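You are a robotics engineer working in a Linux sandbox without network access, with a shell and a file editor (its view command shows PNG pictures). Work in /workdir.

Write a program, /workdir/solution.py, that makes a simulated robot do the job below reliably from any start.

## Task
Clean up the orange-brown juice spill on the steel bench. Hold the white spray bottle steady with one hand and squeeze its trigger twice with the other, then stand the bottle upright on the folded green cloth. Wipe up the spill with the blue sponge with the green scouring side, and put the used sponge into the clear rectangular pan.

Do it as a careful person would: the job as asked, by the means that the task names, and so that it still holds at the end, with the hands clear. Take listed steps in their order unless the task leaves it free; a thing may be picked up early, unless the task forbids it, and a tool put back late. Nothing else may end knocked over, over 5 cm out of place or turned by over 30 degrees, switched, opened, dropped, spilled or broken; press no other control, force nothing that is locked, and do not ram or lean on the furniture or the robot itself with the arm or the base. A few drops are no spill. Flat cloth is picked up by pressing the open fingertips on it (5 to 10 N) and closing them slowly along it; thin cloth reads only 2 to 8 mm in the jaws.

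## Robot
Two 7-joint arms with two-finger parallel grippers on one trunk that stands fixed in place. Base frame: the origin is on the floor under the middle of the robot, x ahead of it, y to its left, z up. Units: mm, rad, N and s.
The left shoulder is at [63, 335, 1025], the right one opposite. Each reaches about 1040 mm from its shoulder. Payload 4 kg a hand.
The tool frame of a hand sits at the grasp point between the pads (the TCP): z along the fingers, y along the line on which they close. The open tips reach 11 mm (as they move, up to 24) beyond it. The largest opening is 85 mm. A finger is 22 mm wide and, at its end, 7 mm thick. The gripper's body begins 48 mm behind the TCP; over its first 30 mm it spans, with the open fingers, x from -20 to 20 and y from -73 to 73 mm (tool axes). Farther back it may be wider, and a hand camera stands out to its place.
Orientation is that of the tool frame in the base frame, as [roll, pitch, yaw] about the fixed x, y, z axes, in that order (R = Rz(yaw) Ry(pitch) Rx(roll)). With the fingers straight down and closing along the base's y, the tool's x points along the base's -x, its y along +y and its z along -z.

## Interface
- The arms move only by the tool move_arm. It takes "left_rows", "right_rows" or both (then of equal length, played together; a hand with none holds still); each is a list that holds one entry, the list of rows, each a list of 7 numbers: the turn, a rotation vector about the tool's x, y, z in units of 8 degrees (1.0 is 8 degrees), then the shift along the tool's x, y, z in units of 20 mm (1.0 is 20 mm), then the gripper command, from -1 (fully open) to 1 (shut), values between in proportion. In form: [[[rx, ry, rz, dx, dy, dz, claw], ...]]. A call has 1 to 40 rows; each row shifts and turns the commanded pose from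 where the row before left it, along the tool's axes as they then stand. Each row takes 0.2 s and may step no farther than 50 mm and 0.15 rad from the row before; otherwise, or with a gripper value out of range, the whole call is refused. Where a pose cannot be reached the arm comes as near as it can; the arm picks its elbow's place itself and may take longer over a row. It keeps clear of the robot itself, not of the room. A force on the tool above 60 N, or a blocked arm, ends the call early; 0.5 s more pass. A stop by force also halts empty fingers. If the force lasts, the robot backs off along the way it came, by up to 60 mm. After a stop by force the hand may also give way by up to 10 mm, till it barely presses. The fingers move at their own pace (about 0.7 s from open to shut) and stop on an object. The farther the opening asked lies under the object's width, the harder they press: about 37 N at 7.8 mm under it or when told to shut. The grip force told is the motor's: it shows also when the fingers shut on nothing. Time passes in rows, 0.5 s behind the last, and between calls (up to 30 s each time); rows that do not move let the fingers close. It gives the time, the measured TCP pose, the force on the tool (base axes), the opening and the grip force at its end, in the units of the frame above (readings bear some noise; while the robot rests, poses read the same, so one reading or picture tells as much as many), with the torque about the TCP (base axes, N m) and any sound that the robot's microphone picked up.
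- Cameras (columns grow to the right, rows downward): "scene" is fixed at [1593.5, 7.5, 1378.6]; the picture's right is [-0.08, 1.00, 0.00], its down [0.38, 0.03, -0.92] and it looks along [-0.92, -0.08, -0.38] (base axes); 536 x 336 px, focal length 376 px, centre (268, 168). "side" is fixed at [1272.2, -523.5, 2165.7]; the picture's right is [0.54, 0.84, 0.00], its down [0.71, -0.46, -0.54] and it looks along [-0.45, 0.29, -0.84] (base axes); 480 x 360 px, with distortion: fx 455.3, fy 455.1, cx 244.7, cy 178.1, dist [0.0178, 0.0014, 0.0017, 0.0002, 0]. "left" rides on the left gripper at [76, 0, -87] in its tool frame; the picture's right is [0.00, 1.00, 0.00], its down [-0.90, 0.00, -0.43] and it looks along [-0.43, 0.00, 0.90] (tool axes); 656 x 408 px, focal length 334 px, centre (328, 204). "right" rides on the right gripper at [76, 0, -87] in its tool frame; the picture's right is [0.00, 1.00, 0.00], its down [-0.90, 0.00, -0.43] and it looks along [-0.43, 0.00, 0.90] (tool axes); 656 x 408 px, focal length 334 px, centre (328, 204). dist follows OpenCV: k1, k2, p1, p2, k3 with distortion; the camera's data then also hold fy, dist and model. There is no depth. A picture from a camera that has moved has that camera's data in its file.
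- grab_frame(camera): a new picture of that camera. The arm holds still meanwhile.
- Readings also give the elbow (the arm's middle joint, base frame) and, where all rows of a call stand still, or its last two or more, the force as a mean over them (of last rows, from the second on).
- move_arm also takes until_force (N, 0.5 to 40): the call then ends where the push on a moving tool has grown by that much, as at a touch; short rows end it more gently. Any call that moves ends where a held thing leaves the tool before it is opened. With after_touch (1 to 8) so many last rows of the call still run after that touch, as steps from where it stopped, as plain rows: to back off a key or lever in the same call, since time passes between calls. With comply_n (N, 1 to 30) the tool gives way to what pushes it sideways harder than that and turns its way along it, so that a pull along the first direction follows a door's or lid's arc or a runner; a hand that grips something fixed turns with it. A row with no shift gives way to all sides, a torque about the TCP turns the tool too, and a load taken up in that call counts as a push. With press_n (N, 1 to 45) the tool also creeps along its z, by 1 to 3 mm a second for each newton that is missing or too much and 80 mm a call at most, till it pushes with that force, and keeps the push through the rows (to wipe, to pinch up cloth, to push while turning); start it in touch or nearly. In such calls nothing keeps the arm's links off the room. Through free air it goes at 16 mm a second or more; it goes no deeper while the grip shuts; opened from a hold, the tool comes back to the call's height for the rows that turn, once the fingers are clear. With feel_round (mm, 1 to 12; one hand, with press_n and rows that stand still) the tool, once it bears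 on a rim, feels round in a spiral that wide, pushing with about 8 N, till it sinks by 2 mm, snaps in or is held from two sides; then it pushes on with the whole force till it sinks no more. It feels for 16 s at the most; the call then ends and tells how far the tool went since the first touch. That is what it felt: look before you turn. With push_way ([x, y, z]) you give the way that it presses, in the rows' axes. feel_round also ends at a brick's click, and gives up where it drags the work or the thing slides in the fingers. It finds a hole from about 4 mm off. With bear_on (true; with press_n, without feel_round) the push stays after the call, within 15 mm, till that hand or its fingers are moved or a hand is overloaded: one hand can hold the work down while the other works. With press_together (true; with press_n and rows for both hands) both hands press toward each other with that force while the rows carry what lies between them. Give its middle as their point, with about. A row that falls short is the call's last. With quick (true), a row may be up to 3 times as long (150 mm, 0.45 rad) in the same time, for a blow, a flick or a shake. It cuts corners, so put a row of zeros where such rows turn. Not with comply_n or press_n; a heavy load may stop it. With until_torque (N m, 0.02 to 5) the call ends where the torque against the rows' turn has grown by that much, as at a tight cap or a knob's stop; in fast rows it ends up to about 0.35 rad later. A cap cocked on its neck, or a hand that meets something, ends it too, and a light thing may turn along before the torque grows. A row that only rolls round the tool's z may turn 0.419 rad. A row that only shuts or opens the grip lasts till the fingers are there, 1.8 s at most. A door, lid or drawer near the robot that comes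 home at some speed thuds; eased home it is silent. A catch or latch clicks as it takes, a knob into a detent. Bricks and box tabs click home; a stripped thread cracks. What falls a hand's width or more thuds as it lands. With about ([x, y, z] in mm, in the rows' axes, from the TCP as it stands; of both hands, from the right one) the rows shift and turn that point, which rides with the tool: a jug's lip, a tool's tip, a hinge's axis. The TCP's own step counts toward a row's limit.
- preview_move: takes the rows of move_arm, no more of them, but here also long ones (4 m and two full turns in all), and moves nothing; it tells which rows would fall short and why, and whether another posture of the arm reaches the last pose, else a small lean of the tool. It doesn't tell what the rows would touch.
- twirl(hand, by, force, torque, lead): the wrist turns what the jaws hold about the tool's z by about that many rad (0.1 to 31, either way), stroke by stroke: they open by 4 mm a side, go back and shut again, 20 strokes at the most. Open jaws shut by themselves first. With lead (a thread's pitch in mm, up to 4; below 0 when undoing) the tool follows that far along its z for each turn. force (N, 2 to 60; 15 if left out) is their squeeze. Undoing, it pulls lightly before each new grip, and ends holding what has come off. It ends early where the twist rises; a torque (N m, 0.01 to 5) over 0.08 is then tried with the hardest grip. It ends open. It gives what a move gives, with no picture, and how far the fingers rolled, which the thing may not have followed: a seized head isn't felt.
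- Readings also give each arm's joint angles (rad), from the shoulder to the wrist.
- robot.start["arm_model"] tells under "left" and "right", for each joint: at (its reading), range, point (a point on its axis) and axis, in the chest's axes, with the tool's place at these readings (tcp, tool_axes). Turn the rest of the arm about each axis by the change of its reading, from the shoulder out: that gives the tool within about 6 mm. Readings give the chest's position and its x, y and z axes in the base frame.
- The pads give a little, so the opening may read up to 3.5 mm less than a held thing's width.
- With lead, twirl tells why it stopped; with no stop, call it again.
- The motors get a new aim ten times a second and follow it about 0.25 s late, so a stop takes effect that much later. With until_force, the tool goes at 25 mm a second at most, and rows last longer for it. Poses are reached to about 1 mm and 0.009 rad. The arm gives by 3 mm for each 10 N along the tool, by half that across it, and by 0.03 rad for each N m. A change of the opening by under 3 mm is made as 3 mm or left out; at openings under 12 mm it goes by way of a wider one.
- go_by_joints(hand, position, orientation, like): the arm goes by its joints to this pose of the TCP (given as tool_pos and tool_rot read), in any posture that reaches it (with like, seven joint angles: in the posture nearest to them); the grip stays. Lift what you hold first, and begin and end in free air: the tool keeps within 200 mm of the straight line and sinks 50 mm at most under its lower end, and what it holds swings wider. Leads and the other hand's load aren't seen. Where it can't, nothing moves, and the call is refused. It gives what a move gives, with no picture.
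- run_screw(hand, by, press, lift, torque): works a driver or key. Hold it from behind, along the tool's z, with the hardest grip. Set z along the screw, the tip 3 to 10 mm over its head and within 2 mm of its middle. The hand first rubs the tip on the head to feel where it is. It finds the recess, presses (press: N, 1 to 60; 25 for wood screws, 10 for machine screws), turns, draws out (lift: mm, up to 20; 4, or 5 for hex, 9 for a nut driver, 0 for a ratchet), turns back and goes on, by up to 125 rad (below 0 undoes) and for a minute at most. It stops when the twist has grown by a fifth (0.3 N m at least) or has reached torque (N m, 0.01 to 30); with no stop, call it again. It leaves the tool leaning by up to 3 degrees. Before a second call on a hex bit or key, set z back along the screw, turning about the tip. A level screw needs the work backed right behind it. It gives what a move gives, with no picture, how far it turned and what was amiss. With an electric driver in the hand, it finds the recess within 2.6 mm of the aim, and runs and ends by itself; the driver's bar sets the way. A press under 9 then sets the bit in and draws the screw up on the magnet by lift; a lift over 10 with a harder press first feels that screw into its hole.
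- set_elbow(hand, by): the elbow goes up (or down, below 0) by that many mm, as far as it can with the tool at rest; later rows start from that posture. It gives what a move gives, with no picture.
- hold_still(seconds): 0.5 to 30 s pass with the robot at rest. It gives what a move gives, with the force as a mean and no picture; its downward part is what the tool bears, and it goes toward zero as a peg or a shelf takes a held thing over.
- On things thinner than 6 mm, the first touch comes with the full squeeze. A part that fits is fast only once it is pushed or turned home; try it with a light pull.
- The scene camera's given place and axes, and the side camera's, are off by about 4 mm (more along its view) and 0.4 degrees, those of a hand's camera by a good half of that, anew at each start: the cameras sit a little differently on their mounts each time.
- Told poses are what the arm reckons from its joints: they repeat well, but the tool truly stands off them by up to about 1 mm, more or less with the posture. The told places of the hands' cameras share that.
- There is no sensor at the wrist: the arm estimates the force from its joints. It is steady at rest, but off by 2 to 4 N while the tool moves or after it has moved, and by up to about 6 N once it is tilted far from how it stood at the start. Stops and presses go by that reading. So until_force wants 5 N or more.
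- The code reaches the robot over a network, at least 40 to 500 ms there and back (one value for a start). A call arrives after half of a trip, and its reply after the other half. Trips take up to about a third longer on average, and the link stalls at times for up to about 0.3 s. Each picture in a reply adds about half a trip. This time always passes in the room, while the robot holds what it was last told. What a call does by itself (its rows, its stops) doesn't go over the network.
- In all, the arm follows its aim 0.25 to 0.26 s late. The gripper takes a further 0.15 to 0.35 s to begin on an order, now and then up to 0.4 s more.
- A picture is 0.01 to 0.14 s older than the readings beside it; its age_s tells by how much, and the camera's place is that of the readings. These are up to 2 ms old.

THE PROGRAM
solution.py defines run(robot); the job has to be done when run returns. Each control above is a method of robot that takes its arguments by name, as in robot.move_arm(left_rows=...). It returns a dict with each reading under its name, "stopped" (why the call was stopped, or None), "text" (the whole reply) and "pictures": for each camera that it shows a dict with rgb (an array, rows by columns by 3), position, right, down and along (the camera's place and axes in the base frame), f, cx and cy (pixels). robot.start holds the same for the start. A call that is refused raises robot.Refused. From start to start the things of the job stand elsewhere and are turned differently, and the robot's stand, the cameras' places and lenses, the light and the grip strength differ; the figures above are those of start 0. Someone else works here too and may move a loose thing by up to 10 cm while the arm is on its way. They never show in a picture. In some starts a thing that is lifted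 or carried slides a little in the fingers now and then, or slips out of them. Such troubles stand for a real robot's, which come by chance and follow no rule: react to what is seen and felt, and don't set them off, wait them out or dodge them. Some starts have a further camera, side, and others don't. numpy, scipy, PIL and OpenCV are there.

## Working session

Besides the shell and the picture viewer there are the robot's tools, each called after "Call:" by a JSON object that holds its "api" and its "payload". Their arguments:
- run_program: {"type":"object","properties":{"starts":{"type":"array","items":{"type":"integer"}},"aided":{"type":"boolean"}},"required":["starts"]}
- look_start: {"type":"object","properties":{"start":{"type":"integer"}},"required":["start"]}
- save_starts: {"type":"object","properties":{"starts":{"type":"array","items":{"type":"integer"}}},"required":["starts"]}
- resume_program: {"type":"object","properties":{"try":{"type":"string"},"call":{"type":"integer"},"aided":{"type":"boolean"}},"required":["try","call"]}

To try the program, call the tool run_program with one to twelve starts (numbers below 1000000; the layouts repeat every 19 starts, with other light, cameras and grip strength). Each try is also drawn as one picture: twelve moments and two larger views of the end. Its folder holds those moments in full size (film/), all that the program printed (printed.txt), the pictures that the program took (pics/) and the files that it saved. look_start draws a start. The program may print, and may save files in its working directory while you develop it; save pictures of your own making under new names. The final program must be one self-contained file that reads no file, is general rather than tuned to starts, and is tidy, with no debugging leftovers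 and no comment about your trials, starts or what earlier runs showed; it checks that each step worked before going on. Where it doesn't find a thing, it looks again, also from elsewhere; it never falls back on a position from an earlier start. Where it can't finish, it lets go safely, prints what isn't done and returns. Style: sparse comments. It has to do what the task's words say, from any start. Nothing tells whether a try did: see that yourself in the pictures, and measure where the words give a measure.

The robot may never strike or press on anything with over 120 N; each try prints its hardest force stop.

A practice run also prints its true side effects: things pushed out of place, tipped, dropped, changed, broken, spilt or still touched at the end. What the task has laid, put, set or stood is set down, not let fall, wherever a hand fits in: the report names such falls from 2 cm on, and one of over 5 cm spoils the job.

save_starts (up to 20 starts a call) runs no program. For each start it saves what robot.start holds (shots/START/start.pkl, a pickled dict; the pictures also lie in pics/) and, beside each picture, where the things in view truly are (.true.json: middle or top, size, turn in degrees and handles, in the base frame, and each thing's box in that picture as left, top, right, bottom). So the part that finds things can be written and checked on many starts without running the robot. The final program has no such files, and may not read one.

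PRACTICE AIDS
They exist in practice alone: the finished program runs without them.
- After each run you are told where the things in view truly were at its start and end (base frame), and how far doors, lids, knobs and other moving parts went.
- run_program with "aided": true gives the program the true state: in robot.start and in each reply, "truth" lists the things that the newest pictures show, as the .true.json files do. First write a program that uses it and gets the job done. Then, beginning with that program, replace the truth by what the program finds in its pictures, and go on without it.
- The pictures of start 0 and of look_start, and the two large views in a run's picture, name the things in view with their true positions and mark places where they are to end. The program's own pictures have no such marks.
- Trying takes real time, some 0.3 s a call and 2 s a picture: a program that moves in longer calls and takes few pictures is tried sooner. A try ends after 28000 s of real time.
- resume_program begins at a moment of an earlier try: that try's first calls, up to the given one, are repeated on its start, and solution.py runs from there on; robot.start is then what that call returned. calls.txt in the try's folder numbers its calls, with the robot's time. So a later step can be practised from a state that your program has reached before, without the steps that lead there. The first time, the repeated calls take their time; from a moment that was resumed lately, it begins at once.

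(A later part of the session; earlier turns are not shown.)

```bash
cd /workdir && ls && wc -l src/*.py && cat src/a_geom.py src/b_vision.py
```

```text
build.sh
dev
pics
runs
shots
solution.py
src
src_v1
start0
  107 src/a_geom.py
  411 src/b_vision.py
  336 src/c_arm.py
  623 src/d_job.py
 1477 total
"""Spray the spill, stand the bottle on the cloth, wipe up, and put the sponge into the pan.

Lengths are in mm and angles in degrees (joint angles in rad); poses are 4 x 4 matrices in the base frame.
"""
import itertools
import math
from collections import namedtuple

import cv2
import numpy as np
from scipy import ndimage
from scipy.spatial.transform import Rotation

BENCH = 800.0
UP = np.array([0.0, 0.0, 1.0])


# ---------------------------------------------------------------- geometry

def unit(v):
    return np.asarray(v, float) / np.linalg.norm(v)


def wrap(angle):
    return (angle + 180) % 360 - 180


def shift(x, y, z):
    T = np.eye(4)
    T[:3, 3] = x, y, z
    return T


def turn(axis, angle):
    T = np.eye(4)
    i, j = (axis + 1) % 3, (axis + 2) % 3
    T[i, i] = T[j, j] = math.cos(math.radians(angle))
    T[j, i] = math.sin(math.radians(angle))
    T[i, j] = -T[j, i]
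    return T


def roll(angle):
    return turn(0, angle)


def pitch(angle):
    return turn(1, angle)


def yaw(angle):
    return turn(2, angle)


def tool(x, y, z, heading, dip):
    """The tool pointing along a heading, dipped below the level, with its camera on top."""
    return shift(x, y, z) @ yaw(heading) @ pitch(dip + 90) @ yaw(180)


def raised(T, by):
    return shift(0, 0, by) @ T


def backed(T, by):
    return T @ shift(0, 0, -by)


def apply(T, points):
    return np.asarray(points, float) @ T[:3, :3].T + T[:3, 3]


def bearing(v):
    return math.degrees(math.atan2(v[1], v[0]))


def turn_between(A, B):
    return Rotation.from_matrix(A[:3, :3].T @ B[:3, :3]).as_rotvec()


def gap(A, B):
    """Distance and angle between two poses."""
    return np.linalg.norm(A[:3, 3] - B[:3, 3]), math.degrees(np.linalg.norm(turn_between(A, B)))


def in_steps(way, step, angle):
    """The poses after way[0] along straight lines through the way."""
    poses = []
    for A, B in zip(way, way[1:]):
        distance, turned = gap(A, B)
        n = max(1, math.ceil(max(distance / step, turned / angle)))
        rotvec = turn_between(A, B)
        for t in np.arange(1, n + 1) / n:
            T = shift(*(A[:3, 3] + t * (B[:3, 3] - A[:3, 3])))
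            T[:3, :3] = A[:3, :3] @ cv2.Rodrigues(t * rotvec)[0]
            poses.append(T)
    return poses


def rounded_distance(x, y, half_x, half_y, radius):
    """Signed distance to a rectangle with round corners."""
    a, b = np.abs(x) - half_x + radius, np.abs(y) - half_y + radius
    return np.hypot(np.maximum(a, 0), np.maximum(b, 0)) + np.minimum(np.maximum(a, b), 0) - radius


def ramp(value, low, high):
    return np.clip((value - low) / (high - low), 0, 1)


# ---------------------------------------------------------------- the things

# Each thing's frame lies in the middle of its underside; the bottle's x points along its nozzle.
SPONGE = (45, 30, 32)           # half length, half width, height
CLOTH = (82, 82, 20)
PAN = (88, 81, 100)
PAN_MOUTH, PAN_FLOOR = (74, 67), (61, 54)
NOZZLE = np.array([58, 0, 261])
COLLAR = np.array([0, 0, 217])
WHITE, GREEN, LABEL, PRINT = 1, 2, 3, 4


def bottle_mesh():
    """The bottle as quadrangles, wound counter-clockwise from outside, and their colours."""
    faces, colours = [], []

    def loft(rings, colour, n=20):
        angles = np.linspace(0, 2 * math.pi, n + 1)
        rows = [np.column_stack([a * np.cos(angles), b * np.sin(angles), np.full(n + 1, z)]) for z, a, b in rings]
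        for low, high in zip(rows, rows[1:]):
            for i in range(n):
                faces.append([low[i], low[i + 1], high[i + 1], high[i]])
                colours.append(colour(np.mean(faces[-1], 0)) if callable(colour) else colour)

    def block(outline, half, colour):
        near, far = ([(x, y, z) for x, z in outline] for y in (-half, half))
        faces.extend([near, far[::-1]] + [[near[i], near[i - 1], far[i - 1], far[i]] for i in range(4)])
        colours.extend([colour] * 6)

    def label(p):
        if abs(p[0]) > 50 or not 12 < p[2] < 88:
            return WHITE
        return LABEL if p[1] > 0 or p[2] > 80 else PRINT

    loft([(z, 54, 29) for z in (0, 12, 80, 88, 106)], label, 16)
    loft([(106, 54, 29), (180, 14, 14), (208, 14, 14)], WHITE, 12)
    loft([(208, 14, 14), (208, 16.3, 16.3), (226, 16.3, 16.3), (226, 10.5, 10.5), (240, 10.5, 10.5)], GREEN, 10)
    block([(11, 240), (45, 250), (44, 270), (11, 269)], 12.5, WHITE)
    block([(-18, 239), (11, 240), (11, 269), (-18, 268)], 12.5, WHITE)
    block([(-39, 228), (-18, 239), (-18, 268), (-33, 262)], 12.5, WHITE)
    block([(45, 253), (58, 253), (58, 269), (45, 269)], 8, GREEN)
    block([(39, 220), (46, 220), (40, 247), (32, 245)], 7, GREEN)
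    block([(39, 201), (44, 201), (46, 220), (39, 220)], 7, GREEN)
    return np.array(faces, float), np.array(colours)


BOTTLE_FACES, BOTTLE_COLOURS = bottle_mesh()
BOTTLE_MIDDLES = BOTTLE_FACES.mean(1)
BOTTLE_NORMALS = np.cross(BOTTLE_FACES[:, 2] - BOTTLE_FACES[:, 0], BOTTLE_FACES[:, 3] - BOTTLE_FACES[:, 1])


def hand_balls(opening):
    """Balls (x, y, z, radius) in the tool frame that cover the hand, its camera and the wrist."""
    finger = [(0, opening / 2 + 4, 8, 10), (0, opening / 2 + 7, -12, 13), (0, opening / 2 + 15, -34, 18),
              (0, opening / 5 + 36, -58, 19), (0, 49, -80, 20), (58, 25, -170, 24)]
    middle = [(0, 0, -75, 30), (76, 0, -87, 24), (48, 0, -100, 16), (0, 0, -105, 42), (0, 0, -135, 42)]
    wrist = [(0, 0, z, 47) for z in (-170, -215, -260, -310)]
    return np.array(finger + [(x, -y, z, r) for x, y, z, r in finger] + middle + wrist, float)


def hand_outline(opening):
    """Points on the outer edges of the fingers and the palm, in the tool frame."""
    half = opening / 2
    edges = [[(11, half + 7, 21), (11, half + 9, -14), (10, half + 32, -28), (10, 68, -78)],
             [(20, half + 8, -24), (20, 38, -75), (28, 28, -92), (38, 0, -92), (38, 0, -140)]]
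    points = np.vstack([np.linspace(a, b, 5) for edge in edges for a, b in zip(edge, edge[1:])])
    return np.vstack([points * (x, y, 1) for x in (1, -1) for y in (1, -1)])


def room_in_pan(points):
    """The least gap between the pan's wall or rim and points in its frame."""
    x, y, z = points.T
    t = np.clip(z / PAN[2], 0, 1)
    half_x, half_y = (low + t * (high - low) for low, high in zip(PAN_FLOOR, PAN_MOUTH))
    inside = -rounded_distance(x, y, half_x, half_y, 24)
    return np.where(z > PAN[2], np.hypot(np.maximum(inside, 0), z - PAN[2]), inside).min()


def placed(T, balls):
    return np.column_stack([apply(T, balls[:, :3]), balls[:, 3]])


BOTTLE_BALLS = np.array([(x, 0, z, 33) for x in (-26, 0, 26) for z in (24, 60, 96)]
                        + [(0, 0, 140, 38), (0, 0, 190, 24), (-15, 0, 245, 28), (32, 0, 238, 36)], float)
SPONGE_BALLS = np.array([(x, y, 16, 21) for x in (-31, 0, 31) for y in (-16, 16)], float)


# ---------------------------------------------------------------- seeing

class View:
    """A hand camera's picture, with maps of how much each pixel looks like a colour.

    The map clear leaves out the black fingers; bench also leaves out what the balls in blinds hide.
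    """

    def __init__(self, picture, hands, blinds):
        self.origin = np.array(picture["position"], float)
        self.axes = np.array([picture["right"], picture["down"], picture["along"]], float)
        self.f = picture["f"]
        self.centre = np.array([picture["cx"], picture["cy"]]) - 0.5
        rgb = cv2.GaussianBlur(np.asarray(picture["rgb"], np.float32), (0, 0), 0.7)
        top, low = rgb.max(2), rgb.min(2)
        grey = (top - low < 0.25 * top) & (top > 70) & (top < 248)
        if grey.any():
            cast = np.median(rgb[grey] / rgb[grey].mean(1, keepdims=True), 0)
            rgb = rgb / (1 + (cast - 1) * (1 - ramp(low, 235, 252))[..., None])
        self.rgb = rgb
        r, g, b = rgb.transpose(2, 0, 1)
        top, low = rgb.max(2), rgb.min(2)
        self.green = ramp((g - np.maximum(r, b)) / (g + 15), 0.1, 0.3)
        self.blue = ramp((b - r) / (b + 15), 0.25, 0.42) * (g > r + 0.15 * (b - r))
        self.plain = ramp((top - low) / (top + 15), 0.3, 0.16) * ramp(top, 45, 75)
        self.warmth = (r - b) / (r + 15)
        hue = (g - b) / np.maximum(r - b, 1)
        self.amber = ramp(hue, 0.22, 0.32) * ramp(hue, 0.8, 0.68) * ramp(r, 50, 70)
        self.juice = self.amber * ramp(self.warmth, 0.13, 0.24) * ramp(self.warmth, 0.62, 0.52)
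        self.log_grey = np.log(rgb.mean(2) + 20)
        fingers = self.cover(hands) & (top < 110) & (self.green + self.blue < 0.3)
        self.clear = np.float32(~ndimage.binary_dilation(fingers, iterations=2))
        self.bench = self.clear * ~self.cover(blinds)

    def project(self, points):
        local = (np.asarray(points, float) - self.origin) @ self.axes.T
        return self.f * local[..., :2] / np.maximum(local[..., 2:], 1) + self.centre

    def cover(self, balls):
        """The mask of pixels that the balls cover."""
        mask = np.zeros(self.green.shape, np.uint8)
        directions = np.array([unit(d) for d in itertools.product((-1, 0, 1), repeat=3) if any(d)])
        for ball in balls:
            points = ball[:3] + 1.1 * ball[3] * directions
            if ((points - self.origin) @ self.axes[2]).min() > 5:
                cv2.fillConvexPoly(mask, cv2.convexHull(self.project(points).astype(np.int32)), 1)
        return mask > 0

    def sample(self, image, points):
        uv = self.project(points).astype(np.float32)
        return cv2.remap(image, uv[..., 0], uv[..., 1], cv2.INTER_LINEAR)


class Grid:
    """A level patch of points for drawing pictures to scale."""

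    def __init__(self, x_range, y_range, z, step):
        self.step = step
        x, y = np.meshgrid(np.arange(*x_range, step), np.arange(*y_range, step), indexing="ij")
        self.points = np.stack([x, y, np.full(x.shape, z)], -1)

    @classmethod
    def over(cls, near, z, step, reach=200):
        if near is None:
            return cls((400, 1150), (-900, 900), z, step)
        return cls((near[0] - reach, near[0] + reach), (near[1] - reach, near[1] + reach), z, step)

    def covered(self, pose, shape):
        x, y, _ = np.moveaxis(apply(np.linalg.inv(pose), self.points), -1, 0)
        return rounded_distance(x, y, *shape[:2], 6) < 5

    def worth(self, view):
        """How exactly a view places each point: near and steep views do it best."""
        rays = view.origin - self.points
        return 1e6 * (rays[..., 2] / (rays ** 2).sum(-1)) ** 2

    def fuse(self, views, colour):
        """The mean of a colour map over the views that show each point, by their worth, and their number."""
        seen = np.array([v.sample(v.bench, self.points) for v in views])
        weights = seen * [self.worth(v) for v in views]
        values = [v.sample(np.float32(colour(v)), self.points) for v in views]
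        return (weights * values).sum(0) / (weights.sum(0) + 1e-6), seen.sum(0)

    def match(self, maps, kernels, size, angles):
        """The score and pose where the kernels (a function of x and y) fit the maps best."""
        offsets = np.arange(-(size // self.step), size // self.step + 1) * self.step
        x, y = np.meshgrid(offsets, offsets, indexing="ij")
        best = (-np.inf, None)
        for angle in angles:
            c, s = math.cos(math.radians(angle)), math.sin(math.radians(angle))
            score = sum(cv2.filter2D(m.astype(np.float32), -1, k.astype(np.float32), borderType=cv2.BORDER_CONSTANT)
                        for m, k in zip(maps, kernels(c * x + s * y, c * y - s * x)))
            peak = np.unravel_index(score.argmax(), score.shape)
            if score[peak] > best[0]:
                best = (float(score[peak]), shift(*self.points[peak][:2], BENCH) @ yaw(angle))
        return best


def share_seen(views, pose, shape):
    """How much of the upper edge of a thing some view shows."""
    edge = [(shape[0] * x, shape[1] * y, shape[2]) for x, y in itertools.product(np.linspace(-1, 1, 9), repeat=2)
            if 1 in (abs(x), abs(y))]
    return np.max([v.sample(v.bench, apply(pose, edge)[None]) for v in views], 0).mean()


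def coarse_to_fine(match, near, height, size):
    """Runs match(grid, angles) over the bench or around a place, then finely around its result."""
    _, pose = match(Grid.over(near, BENCH + height, 3, size + 130), np.arange(0, 180, 6))
    return match(Grid.over(pose[:2, 3], BENCH + height, 1, size + 15), bearing(pose[:3, 0]) + np.arange(-6, 6.1, 1.5))


def find_slab(views, shape, level, paint, near):
    """An oblong that paint(grid) fills at a level over the bench: the score (1 at best) and the pose."""
    size = int(math.hypot(*shape[:2])) + 12

    def kernels(x, y):
        d = rounded_distance(x, y, *shape[:2], 6)
        inside = ramp(d, 1, -1) * (1 + 2 * (d > -10))
        around = ramp(d, -1, 1) * (d < 10)
        return [inside / inside.sum() - around / around.sum()]

    def match(grid, angles):
        mean, seen = paint(grid)
        return grid.match([(mean - 0.5) * np.minimum(seen, 1)], kernels, size, angles)

    score, pose = coarse_to_fine(match, near, level, size)
    return score / max(share_seen(views, pose, shape), 0.5), pose


def find_cloth(views, near=None):
    return find_slab(views, CLOTH, CLOTH[2] / 2, lambda grid: grid.fuse(views, lambda v: v.green), near)


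def find_sponge(views, cloth, pan, near=None):
    """The sponge by its top, green or else blue: off the cloth, and with its other colour close by or in the pan."""
    def painter(top, flank):
        def paint(grid):
            mean, seen = grid.fuse(views, lambda v: getattr(v, top))
            other = np.max([v.sample(np.float32(getattr(v, flank) * v.bench), grid.points) for v in views], 0)
            close = cv2.dilate(cv2.blur(other, (2, 2)), np.ones((200 // grid.step, 200 // grid.step))) > 0.5
            close |= near is not None and top == "green"
            return mean * (close | grid.covered(pan, PAN)) * ~grid.covered(cloth, CLOTH), seen
        return paint

    found = find_slab(views, SPONGE, SPONGE[2] - 3, painter("green", "blue"), near)
    if found[0] < 0.4:
        found = max(found, find_slab(views, SPONGE, SPONGE[2] - 12, painter("blue", "green"), near), key=lambda f: f[0])
    return found


def find_pan(views, near=None):
    """The pan by the faint edges of its rim: the score and the pose."""
    def edge_field(image, soft):
        a, b = np.gradient(image)
        strength = a * a + b * b + soft * soft
        return np.array([(a * a - b * b) / strength, 2 * a * b / strength])

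    def kernels(x, y):
        step = math.hypot(x[1, 0] - x[0, 0], y[1, 0] - y[0, 0])
        total = 0
        for d in (rounded_distance(x, y, *PAN[:2], 35), rounded_distance(x, y, *PAN_MOUTH, 24)):
            band = np.exp(-0.5 * (d / max(1.3, 0.8 * step)) ** 2)
            total = total + edge_field(d, 1e-3) * band / band.sum() / 2
        return total

    def match(grid, angles):
        fine = Grid(grid.points[[0, -1], 0, 0] + (0, grid.step), grid.points[0, [0, -1], 1] + (0, grid.step),
                    BENCH + PAN[2], 1)
        field, seen = 0, 0
        worths = np.sqrt([fine.worth(v) for v in views])
        for v, worth in zip(views, worths / worths.max(0)):
            clear = worth * cv2.erode(v.sample(v.bench, fine.points), np.ones((5, 5)))
            plain = cv2.erode(v.sample(v.plain, fine.points), np.ones((5, 5)))
            grey = cv2.GaussianBlur(v.sample(v.log_grey, fine.points), (0, 0), 0.8)
            field, seen = field + edge_field(grey, 0.006) * clear * plain, seen + clear
        field = field / np.maximum(seen, 1)
        n, (rows, columns) = grid.step, grid.points.shape[:2]
        return grid.match([cv2.blur(f, (n, n))[::n, ::n][:rows, :columns] for f in field], kernels, 112, angles)

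    score, pose = coarse_to_fine(match, near, PAN[2], 112)
    return score * (share_seen(views, pose, PAN) > 0.6), pose


def find_spill(views):
    """The points (x, y) of the orange-brown patch that lies flat and by itself on the bare bench, or None."""
    grid = Grid((520, 960), (-700, 700), BENCH + 1, 2)
    juice, seen = grid.fuse(views, lambda v: v.juice)
    plain, _ = grid.fuse(views, lambda v: v.plain)
    votes = sum(v.sample(np.float32(v.juice) * v.bench, grid.points) > 0.2 for v in views)
    mask = ndimage.binary_fill_holes(ndimage.binary_closing((juice > 0.4) & (seen > 0.9), iterations=2))
    labels, count = ndimage.label(ndimage.binary_opening(mask, iterations=2))
    best = (0.55, None)
    for k in range(1, count + 1):
        patch = labels == k
        area = patch.sum() * grid.step ** 2
        if 1000 < area < 25000 and (votes[patch] > 1).mean() > 0.5:
            away = ndimage.distance_transform_edt(~patch) * grid.step
            around = (away > 8) & (away < 24)
            alone = plain[around].mean() * (votes[around] == 0).mean()
            score = alone ** 2 * juice[patch].mean() ** 0.5 * min(1, area / 2500)
            if DEBUG: print('  ', grid.points[patch][:, :2].mean(0).round(), area, np.round([score, plain[around].mean(), (votes[around] == 0).mean(), juice[patch].mean(), (votes[patch] > 1).mean()], 2).tolist())
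            if score > best[0]:
                best = (score, grid.points[patch][:, :2])
    return best[1]


def find_traces(views, spill):
    """The points (x, y) on and near the spill that are warmer in colour than the steel around them."""
    grid = Grid.over(spill.mean(0), BENCH + 1, 1, int(np.ptp(spill, axis=0).max() / 2) + 55)
    wet = np.zeros(grid.points.shape[:2], bool)
    wet[tuple(np.round(spill - grid.points[0, 0, :2]).astype(int).T)] = True
    region = ndimage.distance_transform_edt(~wet) < 45
    votes, seen = 0, 0
    for v in views:
        clear = v.sample(v.bench, grid.points) > 0.99
        warmth = cv2.GaussianBlur(v.sample(v.warmth, grid.points), (0, 0), 1)
        steel = np.median(warmth[clear]) if clear.any() else 0
        votes = votes + clear * (warmth > steel + 0.075) * (warmth < 0.6) * (v.sample(v.amber, grid.points) > 0.3)
        seen = seen + clear
    traces = ndimage.binary_opening(region & (votes > 0) & (2 * votes >= seen), np.ones((2, 2)))
    return grid.points[traces][:, :2], (seen[wet] > 0).mean()


Crop = namedtuple("Crop", "view low zoom gain most edges")


class BottleFit:
    """Compares drawings of the bottle near a pose with the pictures, by colours and by edges."""

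    def __init__(self, views, near, scale=1.0):
        self.crops, self.scale = [], scale
        for v in views:
            depth = (apply(near, [0, 0, 170]) - v.origin) @ v.axes[2]
            if depth < 40:
                continue
            zoom, margin = scale * depth / v.f, 40 * v.f / depth
            uv = v.project(apply(near, BOTTLE_MIDDLES))
            low = np.maximum(uv.min(0) - margin, 0)
            high = np.minimum(uv.max(0) + margin, v.clear.shape[::-1])
            if (high - low).min() * zoom < 8:
                continue
            to_crop = np.array([[zoom, 0, -zoom * low[0]], [0, zoom, -zoom * low[1]]])
            size = tuple(int(n) for n in (high - low) * zoom)
            green, plain, grey, clear = (cv2.warpAffine(m, to_crop, size) for m in (v.green, v.plain, v.log_grey, v.clear))
            none, weight = np.zeros_like(green), clear * min(1, 400 / depth)
            gain = np.array([none, 0.25 * plain - 0.23 - 0.6 * green, 2 * green - 1, 0.5 * green - 0.1, 0.02 * plain])
            most = np.array([none, none + 0.02, none + 1, none + 0.22, none + 0.02])
            grey = cv2.GaussianBlur(grey, (0, 0), 1)
            slopes = [np.abs(np.diff(grey, axis=axis, append=0)) for axis in (0, 1)]
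            edges = [3.5 * scale * cv2.erode(weight, np.ones((3, 3))) * (slope / (np.hypot(*slopes) + 0.03) - 0.2)
                     for slope in slopes]
            self.crops.append(Crop(v, low, zoom, (gain * weight).reshape(5, -1), (most * weight).reshape(5, -1), edges))

    def drawings(self, pose):
        for crop in self.crops:
            rays = BOTTLE_MIDDLES - apply(np.linalg.inv(pose), crop.view.origin)
            facing = np.flatnonzero((rays * BOTTLE_NORMALS).sum(1) < 0)
            order = facing[np.argsort(-(rays[facing] ** 2).sum(1))]
            corners = np.clip((crop.view.project(apply(pose, BOTTLE_FACES[order])) - crop.low) * crop.zoom, -2000, 2000)
            canvas = np.zeros(crop.edges[0].shape, np.uint8)
            for quad, colour in zip((corners * 16).astype(np.int32), BOTTLE_COLOURS[order]):
                cv2.fillConvexPoly(canvas, quad, int(colour), cv2.LINE_8, 4)
            pixels = np.flatnonzero(canvas)
            yield crop, canvas, (canvas.ravel()[pixels], pixels)

    def score(self, pose):
        return sum(crop.gain[drawn].sum() + crop.edges[0][:-1][canvas[1:] != canvas[:-1]].sum()
                   + crop.edges[1][:, :-1][canvas[:, 1:] != canvas[:, :-1]].sum() for crop, canvas, drawn in self.drawings(pose))

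    def quality(self, pose):
        """How well the colours agree, as a share of the most that the views could give."""
        gain, most = np.sum([(0, 0)] + [(crop.gain[drawn].sum(), crop.most[drawn].sum()) for crop, _, drawn in self.drawings(pose)], 0)
        return gain / max(most, 500 * self.scale ** 2)

    def refine(self, pose, moves, steps):
        best = self.score(pose)
        for step in steps:
            for _ in range(8):
                before = best
                for move, sign in itertools.product(moves, (1, -1)):
                    trial = move(pose, sign * step)
                    score = self.score(trial)
                    if score > best:
                        best, pose = score, trial
                if best == before:
                    break
        return pose


ON_BENCH = [lambda T, d: shift(d, 0, 0) @ T, lambda T, d: shift(0, d, 0) @ T,
            lambda T, d: shift(*apply(T, COLLAR)) @ yaw(d * (1 if T[2, 2] > 0.5 else 0.4)) @ shift(*-apply(T, COLLAR)) @ T]
IN_HAND = [lambda T, d: T @ shift(d, 0, 0), lambda T, d: T @ shift(0, 0, d),
           lambda T, d: T @ shift(*COLLAR) @ pitch(d / 2) @ shift(*-COLLAR)]


def refit_bottle(views, pose, moves, steps=(4, 2, 1, 0.5)):
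    fit = BottleFit(views, pose)
    pose = fit.refine(pose, moves, steps)
    return fit.quality(pose), pose


def find_bottle(views, rests, near=None):
    """Tries each way of resting at the places where the views agree on something green at the collar's height."""
    found = []
    for rest in rests:
        collar = apply(rest, COLLAR)
        grid = Grid.over(near, collar[2], 4, 260)
        seen = sum(v.sample(v.clear, grid.points) for v in views)
        hint = sum(v.sample(cv2.dilate(v.green, np.ones((5, 5))), grid.points) for v in views) / np.sqrt(seen + 0.5)
        hint = ndimage.gaussian_filter(hint, 1.5) - ndimage.gaussian_filter(hint, 9)
        peaks = np.argwhere((hint == ndimage.maximum_filter(hint, 7)) & (hint > 0.05))
        for i, j in sorted(peaks, key=lambda p: -hint[tuple(p)])[:16]:
            poses = [shift(*grid.points[i, j]) @ yaw(a) @ shift(*-collar) @ rest for a in range(0, 360, 20)]
            fits = [BottleFit(views, p, 0.4) for p in (poses[:1] if rest[2, 2] > 0.5 else poses)]
            found += [(fit.score(p), p) for fit, p in zip(itertools.cycle(fits), poses)]
    best = (-np.inf, None)
    for _, pose in sorted(found, key=lambda f: -f[0])[:10]:
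        fit = BottleFit(views, pose, 0.4)
        pose = fit.refine(pose, ON_BENCH, (12, 6, 3))
        if fit.score(pose) > best[0]:
            best = (fit.score(pose), pose)
    return (0, None) if best[1] is None else refit_bottle(views, best[1], ON_BENCH)
```

```bash
cd /workdir && cat src/c_arm.py
```

```text
# ---------------------------------------------------------------- the arms

Box = namedtuple("Box", "pose low high")
Plan = namedtuple("Plan", "cost way joints note")
ROOM = [Box(np.eye(4), (480, -2000, 0), (2000, 2000, BENCH)), Box(np.eye(4), (-150, -500, 0), (200, 500, 760)),
        Box(np.eye(4), (-85, -35, 0), (-20, 35, 2000))]
CLUTTER = Box(np.eye(4), (520, -2000, 0), (2000, 2000, BENCH + 100))


class Trouble(Exception):
    """A step did not work."""


class Refusal(Trouble):
    """The robot did not take a call."""


def box_of(pose, shape):
    return Box(pose, (-shape[0], -shape[1], 0), shape)


def boxes_of_bottle(pose):
    return [Box(pose, (-54, -29, 0), (54, 29, 125)), Box(pose, (-42, -22, 125), (58, 22, 271))]


def clearance(points, radii, boxes, balls=()):
    """The least gap between the obstacles and balls at points[..., n, 3]."""
    least = np.full(points.shape[:-1], np.inf)
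    for box in boxes:
        local = apply(np.linalg.inv(box.pose), points)
        out = np.maximum(box.low - local, local - box.high)
        least = np.minimum(least, np.linalg.norm(np.maximum(out, 0), axis=-1) + np.minimum(out.max(-1), 0))
    for ball in balls:
        least = np.minimum(least, np.linalg.norm(points - ball[:3], axis=-1) - ball[3])
    return (least - radii).min(-1)


def zyz_angles(M):
    a, b, c = math.atan2(M[1, 2], M[0, 2]), math.acos(np.clip(M[2, 2], -1, 1)), math.atan2(M[2, 1], -M[2, 0])
    return (a, b, c), (a - math.copysign(math.pi, a), -b, c - math.copysign(math.pi, c))


class Chain:
    """An arm's kinematics, for many postures at once."""

    LINK_RADII = np.array([55, 55, 55, 55, 50, 50, 50])

    def __init__(self, start, side):
        model = start["arm_model"][side]
        axes, origin = np.array(start["chest axes"]).T, np.array(start["chest position"])
        self.at = np.array(model["at"])
        self.low, self.high = np.array(model["range"]).T
        self.points = np.array(model["point"]) @ axes.T + origin
        self.axes = np.array([unit(axes @ a) for a in model["axis"]])
        self.tcp = axes @ model["tcp"] + origin
        self.rot = Rotation.from_matrix(axes @ np.array(model["tool_axes"]).T).as_matrix()
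        self.skews = [np.cross(np.eye(3), a) for a in self.axes]
        tcp, _, P, A = (v[0] for v in self.forward(np.zeros((1, 7))))
        self.signs = np.sign(A.sum(1))
        self.shoulder = P[1]
        self.upper, self.fore, self.hand = np.diff([P[1, 2], P[3, 2], P[5, 2], tcp[2]])
        self.most_leverage = 1760       # at which the shoulder still lifts the full bottle

    def forward(self, q):
        """The tool's place and axes, and each joint's point and axis."""
        R, t = np.tile(np.eye(3), (len(q), 1, 1)), np.zeros((len(q), 3))
        P, A = np.empty((len(q), 7, 3)), np.empty((len(q), 7, 3))
        for i, K in enumerate(self.skews):
            d = (q[:, i] - self.at[i])[:, None, None]
            P[:, i], A[:, i] = R @ self.points[i] + t, R @ self.axes[i]
            R = R @ (np.eye(3) + np.sin(d) * K + (1 - np.cos(d)) * (K @ K))
            t = P[:, i] - R @ self.points[i]
        return R @ self.tcp + t, R @ self.rot, P, A

    def links(self, q):
        """Points along the upper arm and the forearm."""
        P = self.forward(q)[2]
        return np.stack([P[:, i] + t * (P[:, i + 2] - P[:, i]) for i in (1, 3) for t in (0.25, 0.5, 0.75, 1)], 1)[:, :7]

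    def toward(self, q, T):
        """One least-motion step toward a pose, as the arm's own control takes it, and the error before it."""
        tcp, rot, P, A = self.forward(q)
        J = np.concatenate([np.cross(A, tcp[:, None] - P) / 1000, A], 2)
        E = T[:3, :3] @ rot.transpose(0, 2, 1)
        error = np.hstack([(T[:3, 3] - tcp) / 1000, (E[:, [2, 0, 1], [1, 2, 0]] - E[:, [1, 2, 0], [2, 0, 1]]) / 2])
        w = np.linalg.solve(J.transpose(0, 2, 1) @ J + 1e-5 * np.eye(6), error[..., None])
        return q + (J @ w)[..., 0], np.linalg.norm(error, axis=1)

    def limbs(self, T):
        """The directions of the upper arm and the forearm for raised elbows that bring the tool to a pose."""
        wrist = T[:3, 3] - self.hand * T[:3, 2] - self.shoulder
        d, v = np.linalg.norm(wrist), unit(wrist)
        along = (self.upper ** 2 - self.fore ** 2 + d * d) / (2 * d)
        high, across = unit(UP - v * v[2]), math.sqrt(max(self.upper ** 2 - along ** 2, 1))
        swivel = np.radians(np.arange(-60, 61, 15))[:, None]
        elbows = v * along + across * (np.cos(swivel) * high + np.sin(swivel) * np.cross(v, high))
        return elbows / self.upper, (wrist - elbows) / self.fore

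    def leverage(self, upper, fore, hand):
        """The summed lever arms of elbow, wrist and tool about the shoulder, from the limbs' directions."""
        outward = upper[..., :2] / np.linalg.norm(upper[..., :2], axis=-1, keepdims=True)
        return ((3 * self.upper * upper + 2 * self.fore * fore + self.hand * hand)[..., :2] * outward).sum(-1)

    def leverage_at(self, q):
        tcp, _, P, _ = self.forward(q)
        return self.leverage((P[:, 3] - P[:, 1]) / self.upper, (P[:, 5] - P[:, 3]) / self.fore, (tcp - P[:, 5]) / self.hand)

    def strain(self, T, heavy=False):
        """A quick measure of how near a pose lies to the arm's limits; infinite beyond them."""
        stretch = np.linalg.norm(T[:3, 3] - self.hand * T[:3, 2] - self.shoulder) / (self.upper + self.fore)
        if not 0.36 < stretch < 0.992:
            return np.inf
        upper, fore = self.limbs(T)
        bend = math.acos(min((fore @ T[:3, 2]).max(), 1))
        spare = self.most_leverage - self.leverage(upper, fore, T[:3, 2])[2:-2].min() if heavy else np.inf
        if bend > 1.9 or spare < 0:
            return np.inf
        return 2 * (ramp(stretch, 0.93, 0.99) + ramp(stretch, 0.5, 0.36) + ramp(spare, 100, 0)) + 3 * ramp(bend, 1.45, 1.9)

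    def slack(self, q):
        return np.minimum(q - self.low, self.high - q).min(-1)

    def postures(self, T):
        """Postures with the elbow up that reach a pose."""
        found = []
        for u, f in zip(*self.limbs(T)):
            n = unit(np.cross(u, f))
            upper, fore = (np.column_stack([np.cross(n, w), n, w]) for w in (u, f))
            for a, b in itertools.product(zyz_angles(upper), zyz_angles(fore.T @ T[:3, :3] @ np.diag([-1, -1, 1]))):
                found.append(np.array([*a, math.acos(min(u @ f, 1)), *b]) * self.signs)
        q = np.array(found)
        for _ in range(5):
            q, error = self.toward(q, T)
        return q[(error < 2e-3) & (self.slack(q) > 0.1)]

    def track(self, q, poses):
        """The joint paths on which the postures would follow the poses, and their worst errors."""
        path, worst = [q], np.zeros(len(q))
        for T in poses:
            for _ in range(3):
                q, error = self.toward(q, T)
            worst = np.maximum(worst, error)
            path.append(q)
        return np.stack(path, 1), worst


class Link:
    """The robot and its latest readings."""

    def __init__(self, robot):
        self.robot, self.readings = robot, robot.start

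    def call(self, name, **arguments):
        try:
            reply = getattr(self.robot, name)(**arguments)
        except self.robot.Refused as refusal:
            raise Refusal(f"{name} was refused: {refusal}") from refusal
        self.readings = {**self.readings, **reply}
        return reply


class Arm:
    def __init__(self, link, side):
        self.link, self.side, self.other = link, side, None
        self.chain = Chain(link.readings, side)
        self.out = 1 if side == "left" else -1
        self.claw = -1.0
        self.held = self.hold = self.width = None       # what it holds, its pose in the tool frame, its width

    def read(self, name):
        return self.link.readings[f"{self.side}_{name}"]

    @property
    def pose(self):
        T = shift(*self.read("tool_pos"))
        T[:3, :3] = Rotation.from_euler("xyz", self.read("tool_rot")).as_matrix()
        return T

    @property
    def joints(self):
        return np.array(self.read("joint angles"))

    @property
    def opening(self):
        return self.read("gripper_width")

    def balls(self):
        """Balls that cover the arm and its hand as they stand."""
        links = np.column_stack([self.chain.links(self.joints[None])[0], Chain.LINK_RADII])
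        return np.vstack([placed(self.pose, hand_balls(self.opening)), links])

    def play(self, rows, **options):
        """Runs rows; returns why they were stopped, or None."""
        for i in range(0, len(rows), 40):
            chunk = [[float(v) for v in row] for row in rows[i:i + 40]]
            stopped = self.link.call("move_arm", **{f"{self.side}_rows": [chunk]}, **options)["stopped"]
            if stopped:
                return stopped
        return None

    def follow(self, way, step=35, angle=6, **options):
        """Goes along straight lines through the way; returns why it was stopped, or None."""
        poses = [self.pose]
        poses += in_steps(poses + list(way), step, angle)
        rows = [[*np.degrees(turn_between(A, B)) / 8, *(np.linalg.inv(A) @ B)[:3, 3] / 20, self.claw]
                for A, B in zip(poses, poses[1:])]
        return self.play(rows, **options)

    def move(self, *way, **options):
        stopped = self.follow(way, **options)
        distance, angle = gap(self.pose, way[-1])
        if not stopped and (distance > 3 or angle > 2):
            stopped = self.follow(way[-1:], **options)
            distance, angle = gap(self.pose, way[-1])
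        if stopped or distance > 8 or angle > 4:
            raise Trouble(f"the {self.side} hand did not arrive: {stopped or 'it fell short'}")

    def grip(self, opening):
        self.claw = float(np.clip(1 - 2 * opening / 85, -1, 1))
        self.play([[0, 0, 0, 0, 0, 0, self.claw]])

    def effort(self, way, boxes, opening=85, heavy=False):
        """A quick measure of how awkward poses are; infinite where the hand cannot get to them."""
        strain = 0
        for T in way:
            strain = max(strain, self.chain.strain(T, heavy))
            if np.isinf(strain):
                return strain
        hand = hand_balls(opening)
        room = clearance(np.array([apply(T, hand[:, :3]) for T in way]), hand[:, 3], ROOM[1:] + boxes).min()
        return strain + 2 * ramp(room, 25, 0) if room > 0 else np.inf

    def plan(self, choices, boxes, opening=None, here=False, heavy=False):
        """The cheapest of the choices (cost, way, note) with a posture to begin it in, or None.

        With here, the way is joined from the present pose and posture.
        """
        hand = hand_balls(self.opening if opening is None else opening)
        others = self.other.balls()
        best = None
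        for base, way, note in sorted(choices, key=lambda c: c[0])[:40]:
            if best and base >= best.cost - 0.5:
                break
            if np.isinf(base) or any(np.isinf(self.chain.strain(T)) for T in way):
                continue
            poses = [self.pose if here else way[0]]
            poses += in_steps(poses + list(way), 30, 5)
            points = np.array([apply(T, hand[:, :3]) for T in poses[1:]])
            room = clearance(points, hand[:, 3], ROOM[1:] + boxes, others).min()
            q = self.joints[None] if here else self.chain.postures(way[0])
            if room < 0 or not len(q):
                continue
            path, error = self.chain.track(q, poses[1:])
            links = self.chain.links(path.reshape(-1, 7)).reshape(len(q), -1, 7, 3)
            link_room = clearance(links, Chain.LINK_RADII, ROOM + boxes, others).min(1)
            slack = self.chain.slack(path[:, 1:]).min(1)
            jerk = np.abs(np.diff(path, axis=1)).max((1, 2))
            elbow = links[:, :, 3]
            cost = (base + 2 * ramp(room, 20, 0) + 2 * ramp(link_room, 70, 0) + 4 * ramp(slack, 0.45, 0)
                    + 5 * np.maximum(jerk - 0.15, 0) + ramp(elbow[..., 2].min(1), 1200, 1000)
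                    + ramp((self.out * elbow[..., 1]).min(1), 200, 0) + 0.15 * np.abs(q - self.joints).sum(1))
            if heavy:
                spare = self.chain.most_leverage - self.chain.leverage_at(path.reshape(-1, 7)).reshape(len(q), -1)[:, 1:].max(1)
                cost += np.where(spare > 0, ramp(spare, 60, 0), np.inf)
            cost[(error > 0.02) | (slack < 0.06) | (jerk > 0.5) | (link_room < 5)] = np.inf
            if cost.min() < (best.cost if best else np.inf):
                best = Plan(cost.min(), list(way), None if here else q[cost.argmin()], note)
        return best

    def joint_room(self, postures, boxes):
        """The gap to the obstacles at each of the postures."""
        hand = hand_balls(self.opening)
        tcp, rot = self.chain.forward(postures)[:2]
        points = np.hstack([hand[:, :3] @ rot.transpose(0, 2, 1) + tcp[:, None], self.chain.links(postures)])
        return clearance(points, np.r_[hand[:, 3], Chain.LINK_RADII], ROOM + boxes + [CLUTTER], self.other.balls())

    def joint_route(self, goal, boxes):
        """Postures that lead to the goal through free air; detours raise the upper arm and straighten the elbow."""
        start = self.joints
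        wanted = min(45, self.joint_room(np.array([start, goal]), boxes).min() - 2)

        def lifted(q, by, open_by):
            return q - np.array([0, by * np.sign(math.cos(q[2])), 0, open_by, 0, 0, 0])

        routes = [[goal]]
        for by, open_by in ((0.15, 0), (0.3, 0), (0.15, 0.3), (0.5, 0), (0.4, 0.4), (0, -0.5), (0.5, -0.4)):
            routes += [[lifted((start + goal) / 2, by, open_by), goal],
                       [lifted(start, by, open_by), lifted(goal, by, open_by), goal]]
        best = (-np.inf, None)
        for route in routes:
            if self.chain.slack(np.array(route)).min() > 0.05:
                path = np.vstack([np.linspace(a, b, 30) for a, b in zip([start] + route, route)])
                room = self.joint_room(path, boxes).min()
                if room >= wanted:
                    return route
                best = max(best, (room, route), key=lambda r: r[0])
        if best[0] < 10:
            raise Trouble(f"there is no free way for the {self.side} arm")
        return best[1]

    def hop(self, goal, splits=5):
        """Goes to a posture, in pieces so short that the robot takes them and the tool keeps near a straight line."""
        path = np.linspace(self.joints, goal, 11)
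        tcp, rot = self.chain.forward(path)[:2]
        line = np.linspace(tcp[0], tcp[-1], 11)
        if not splits or (np.linalg.norm(tcp - line, axis=1).max() < 110 and tcp[:, 2].min() > line[:, 2].min() - 30):
            try:
                reply = self.link.call("go_by_joints", hand=self.side, position=tcp[-1].tolist(), like=goal.tolist(),
                                       orientation=Rotation.from_matrix(rot[-1]).as_euler("xyz").tolist())
                if reply["stopped"]:
                    raise Trouble(f"the {self.side} arm was stopped: {reply['stopped']}")
                return
            except Refusal:
                if not splits:
                    raise
        self.hop(max(path[[5, 4, 6, 3, 7]], key=lambda q: min(*np.abs(q[[1, 5]]), 0.3)), splits - 1)
        self.hop(goal, splits - 1)

    def begin(self, plan, boxes):
        """Goes to the plan's first pose, in its posture."""
        if plan.joints is None:
            self.move(plan.way[0])
        else:
            for q in self.joint_route(plan.joints, boxes):
                self.hop(q)

    def go(self, choices, boxes):
        """Goes through free air to the best of the poses (cost, pose)."""
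        choices = [(cost, [T], None) for cost, T in choices]
        plan, straight = self.plan(choices, boxes), self.plan(choices, boxes, here=True)
        if straight and (not plan or straight.cost < plan.cost + 1.5):
            plan = straight
        if not plan:
            raise Trouble(f"the {self.side} hand cannot get where it should")
        self.begin(plan, boxes)
```

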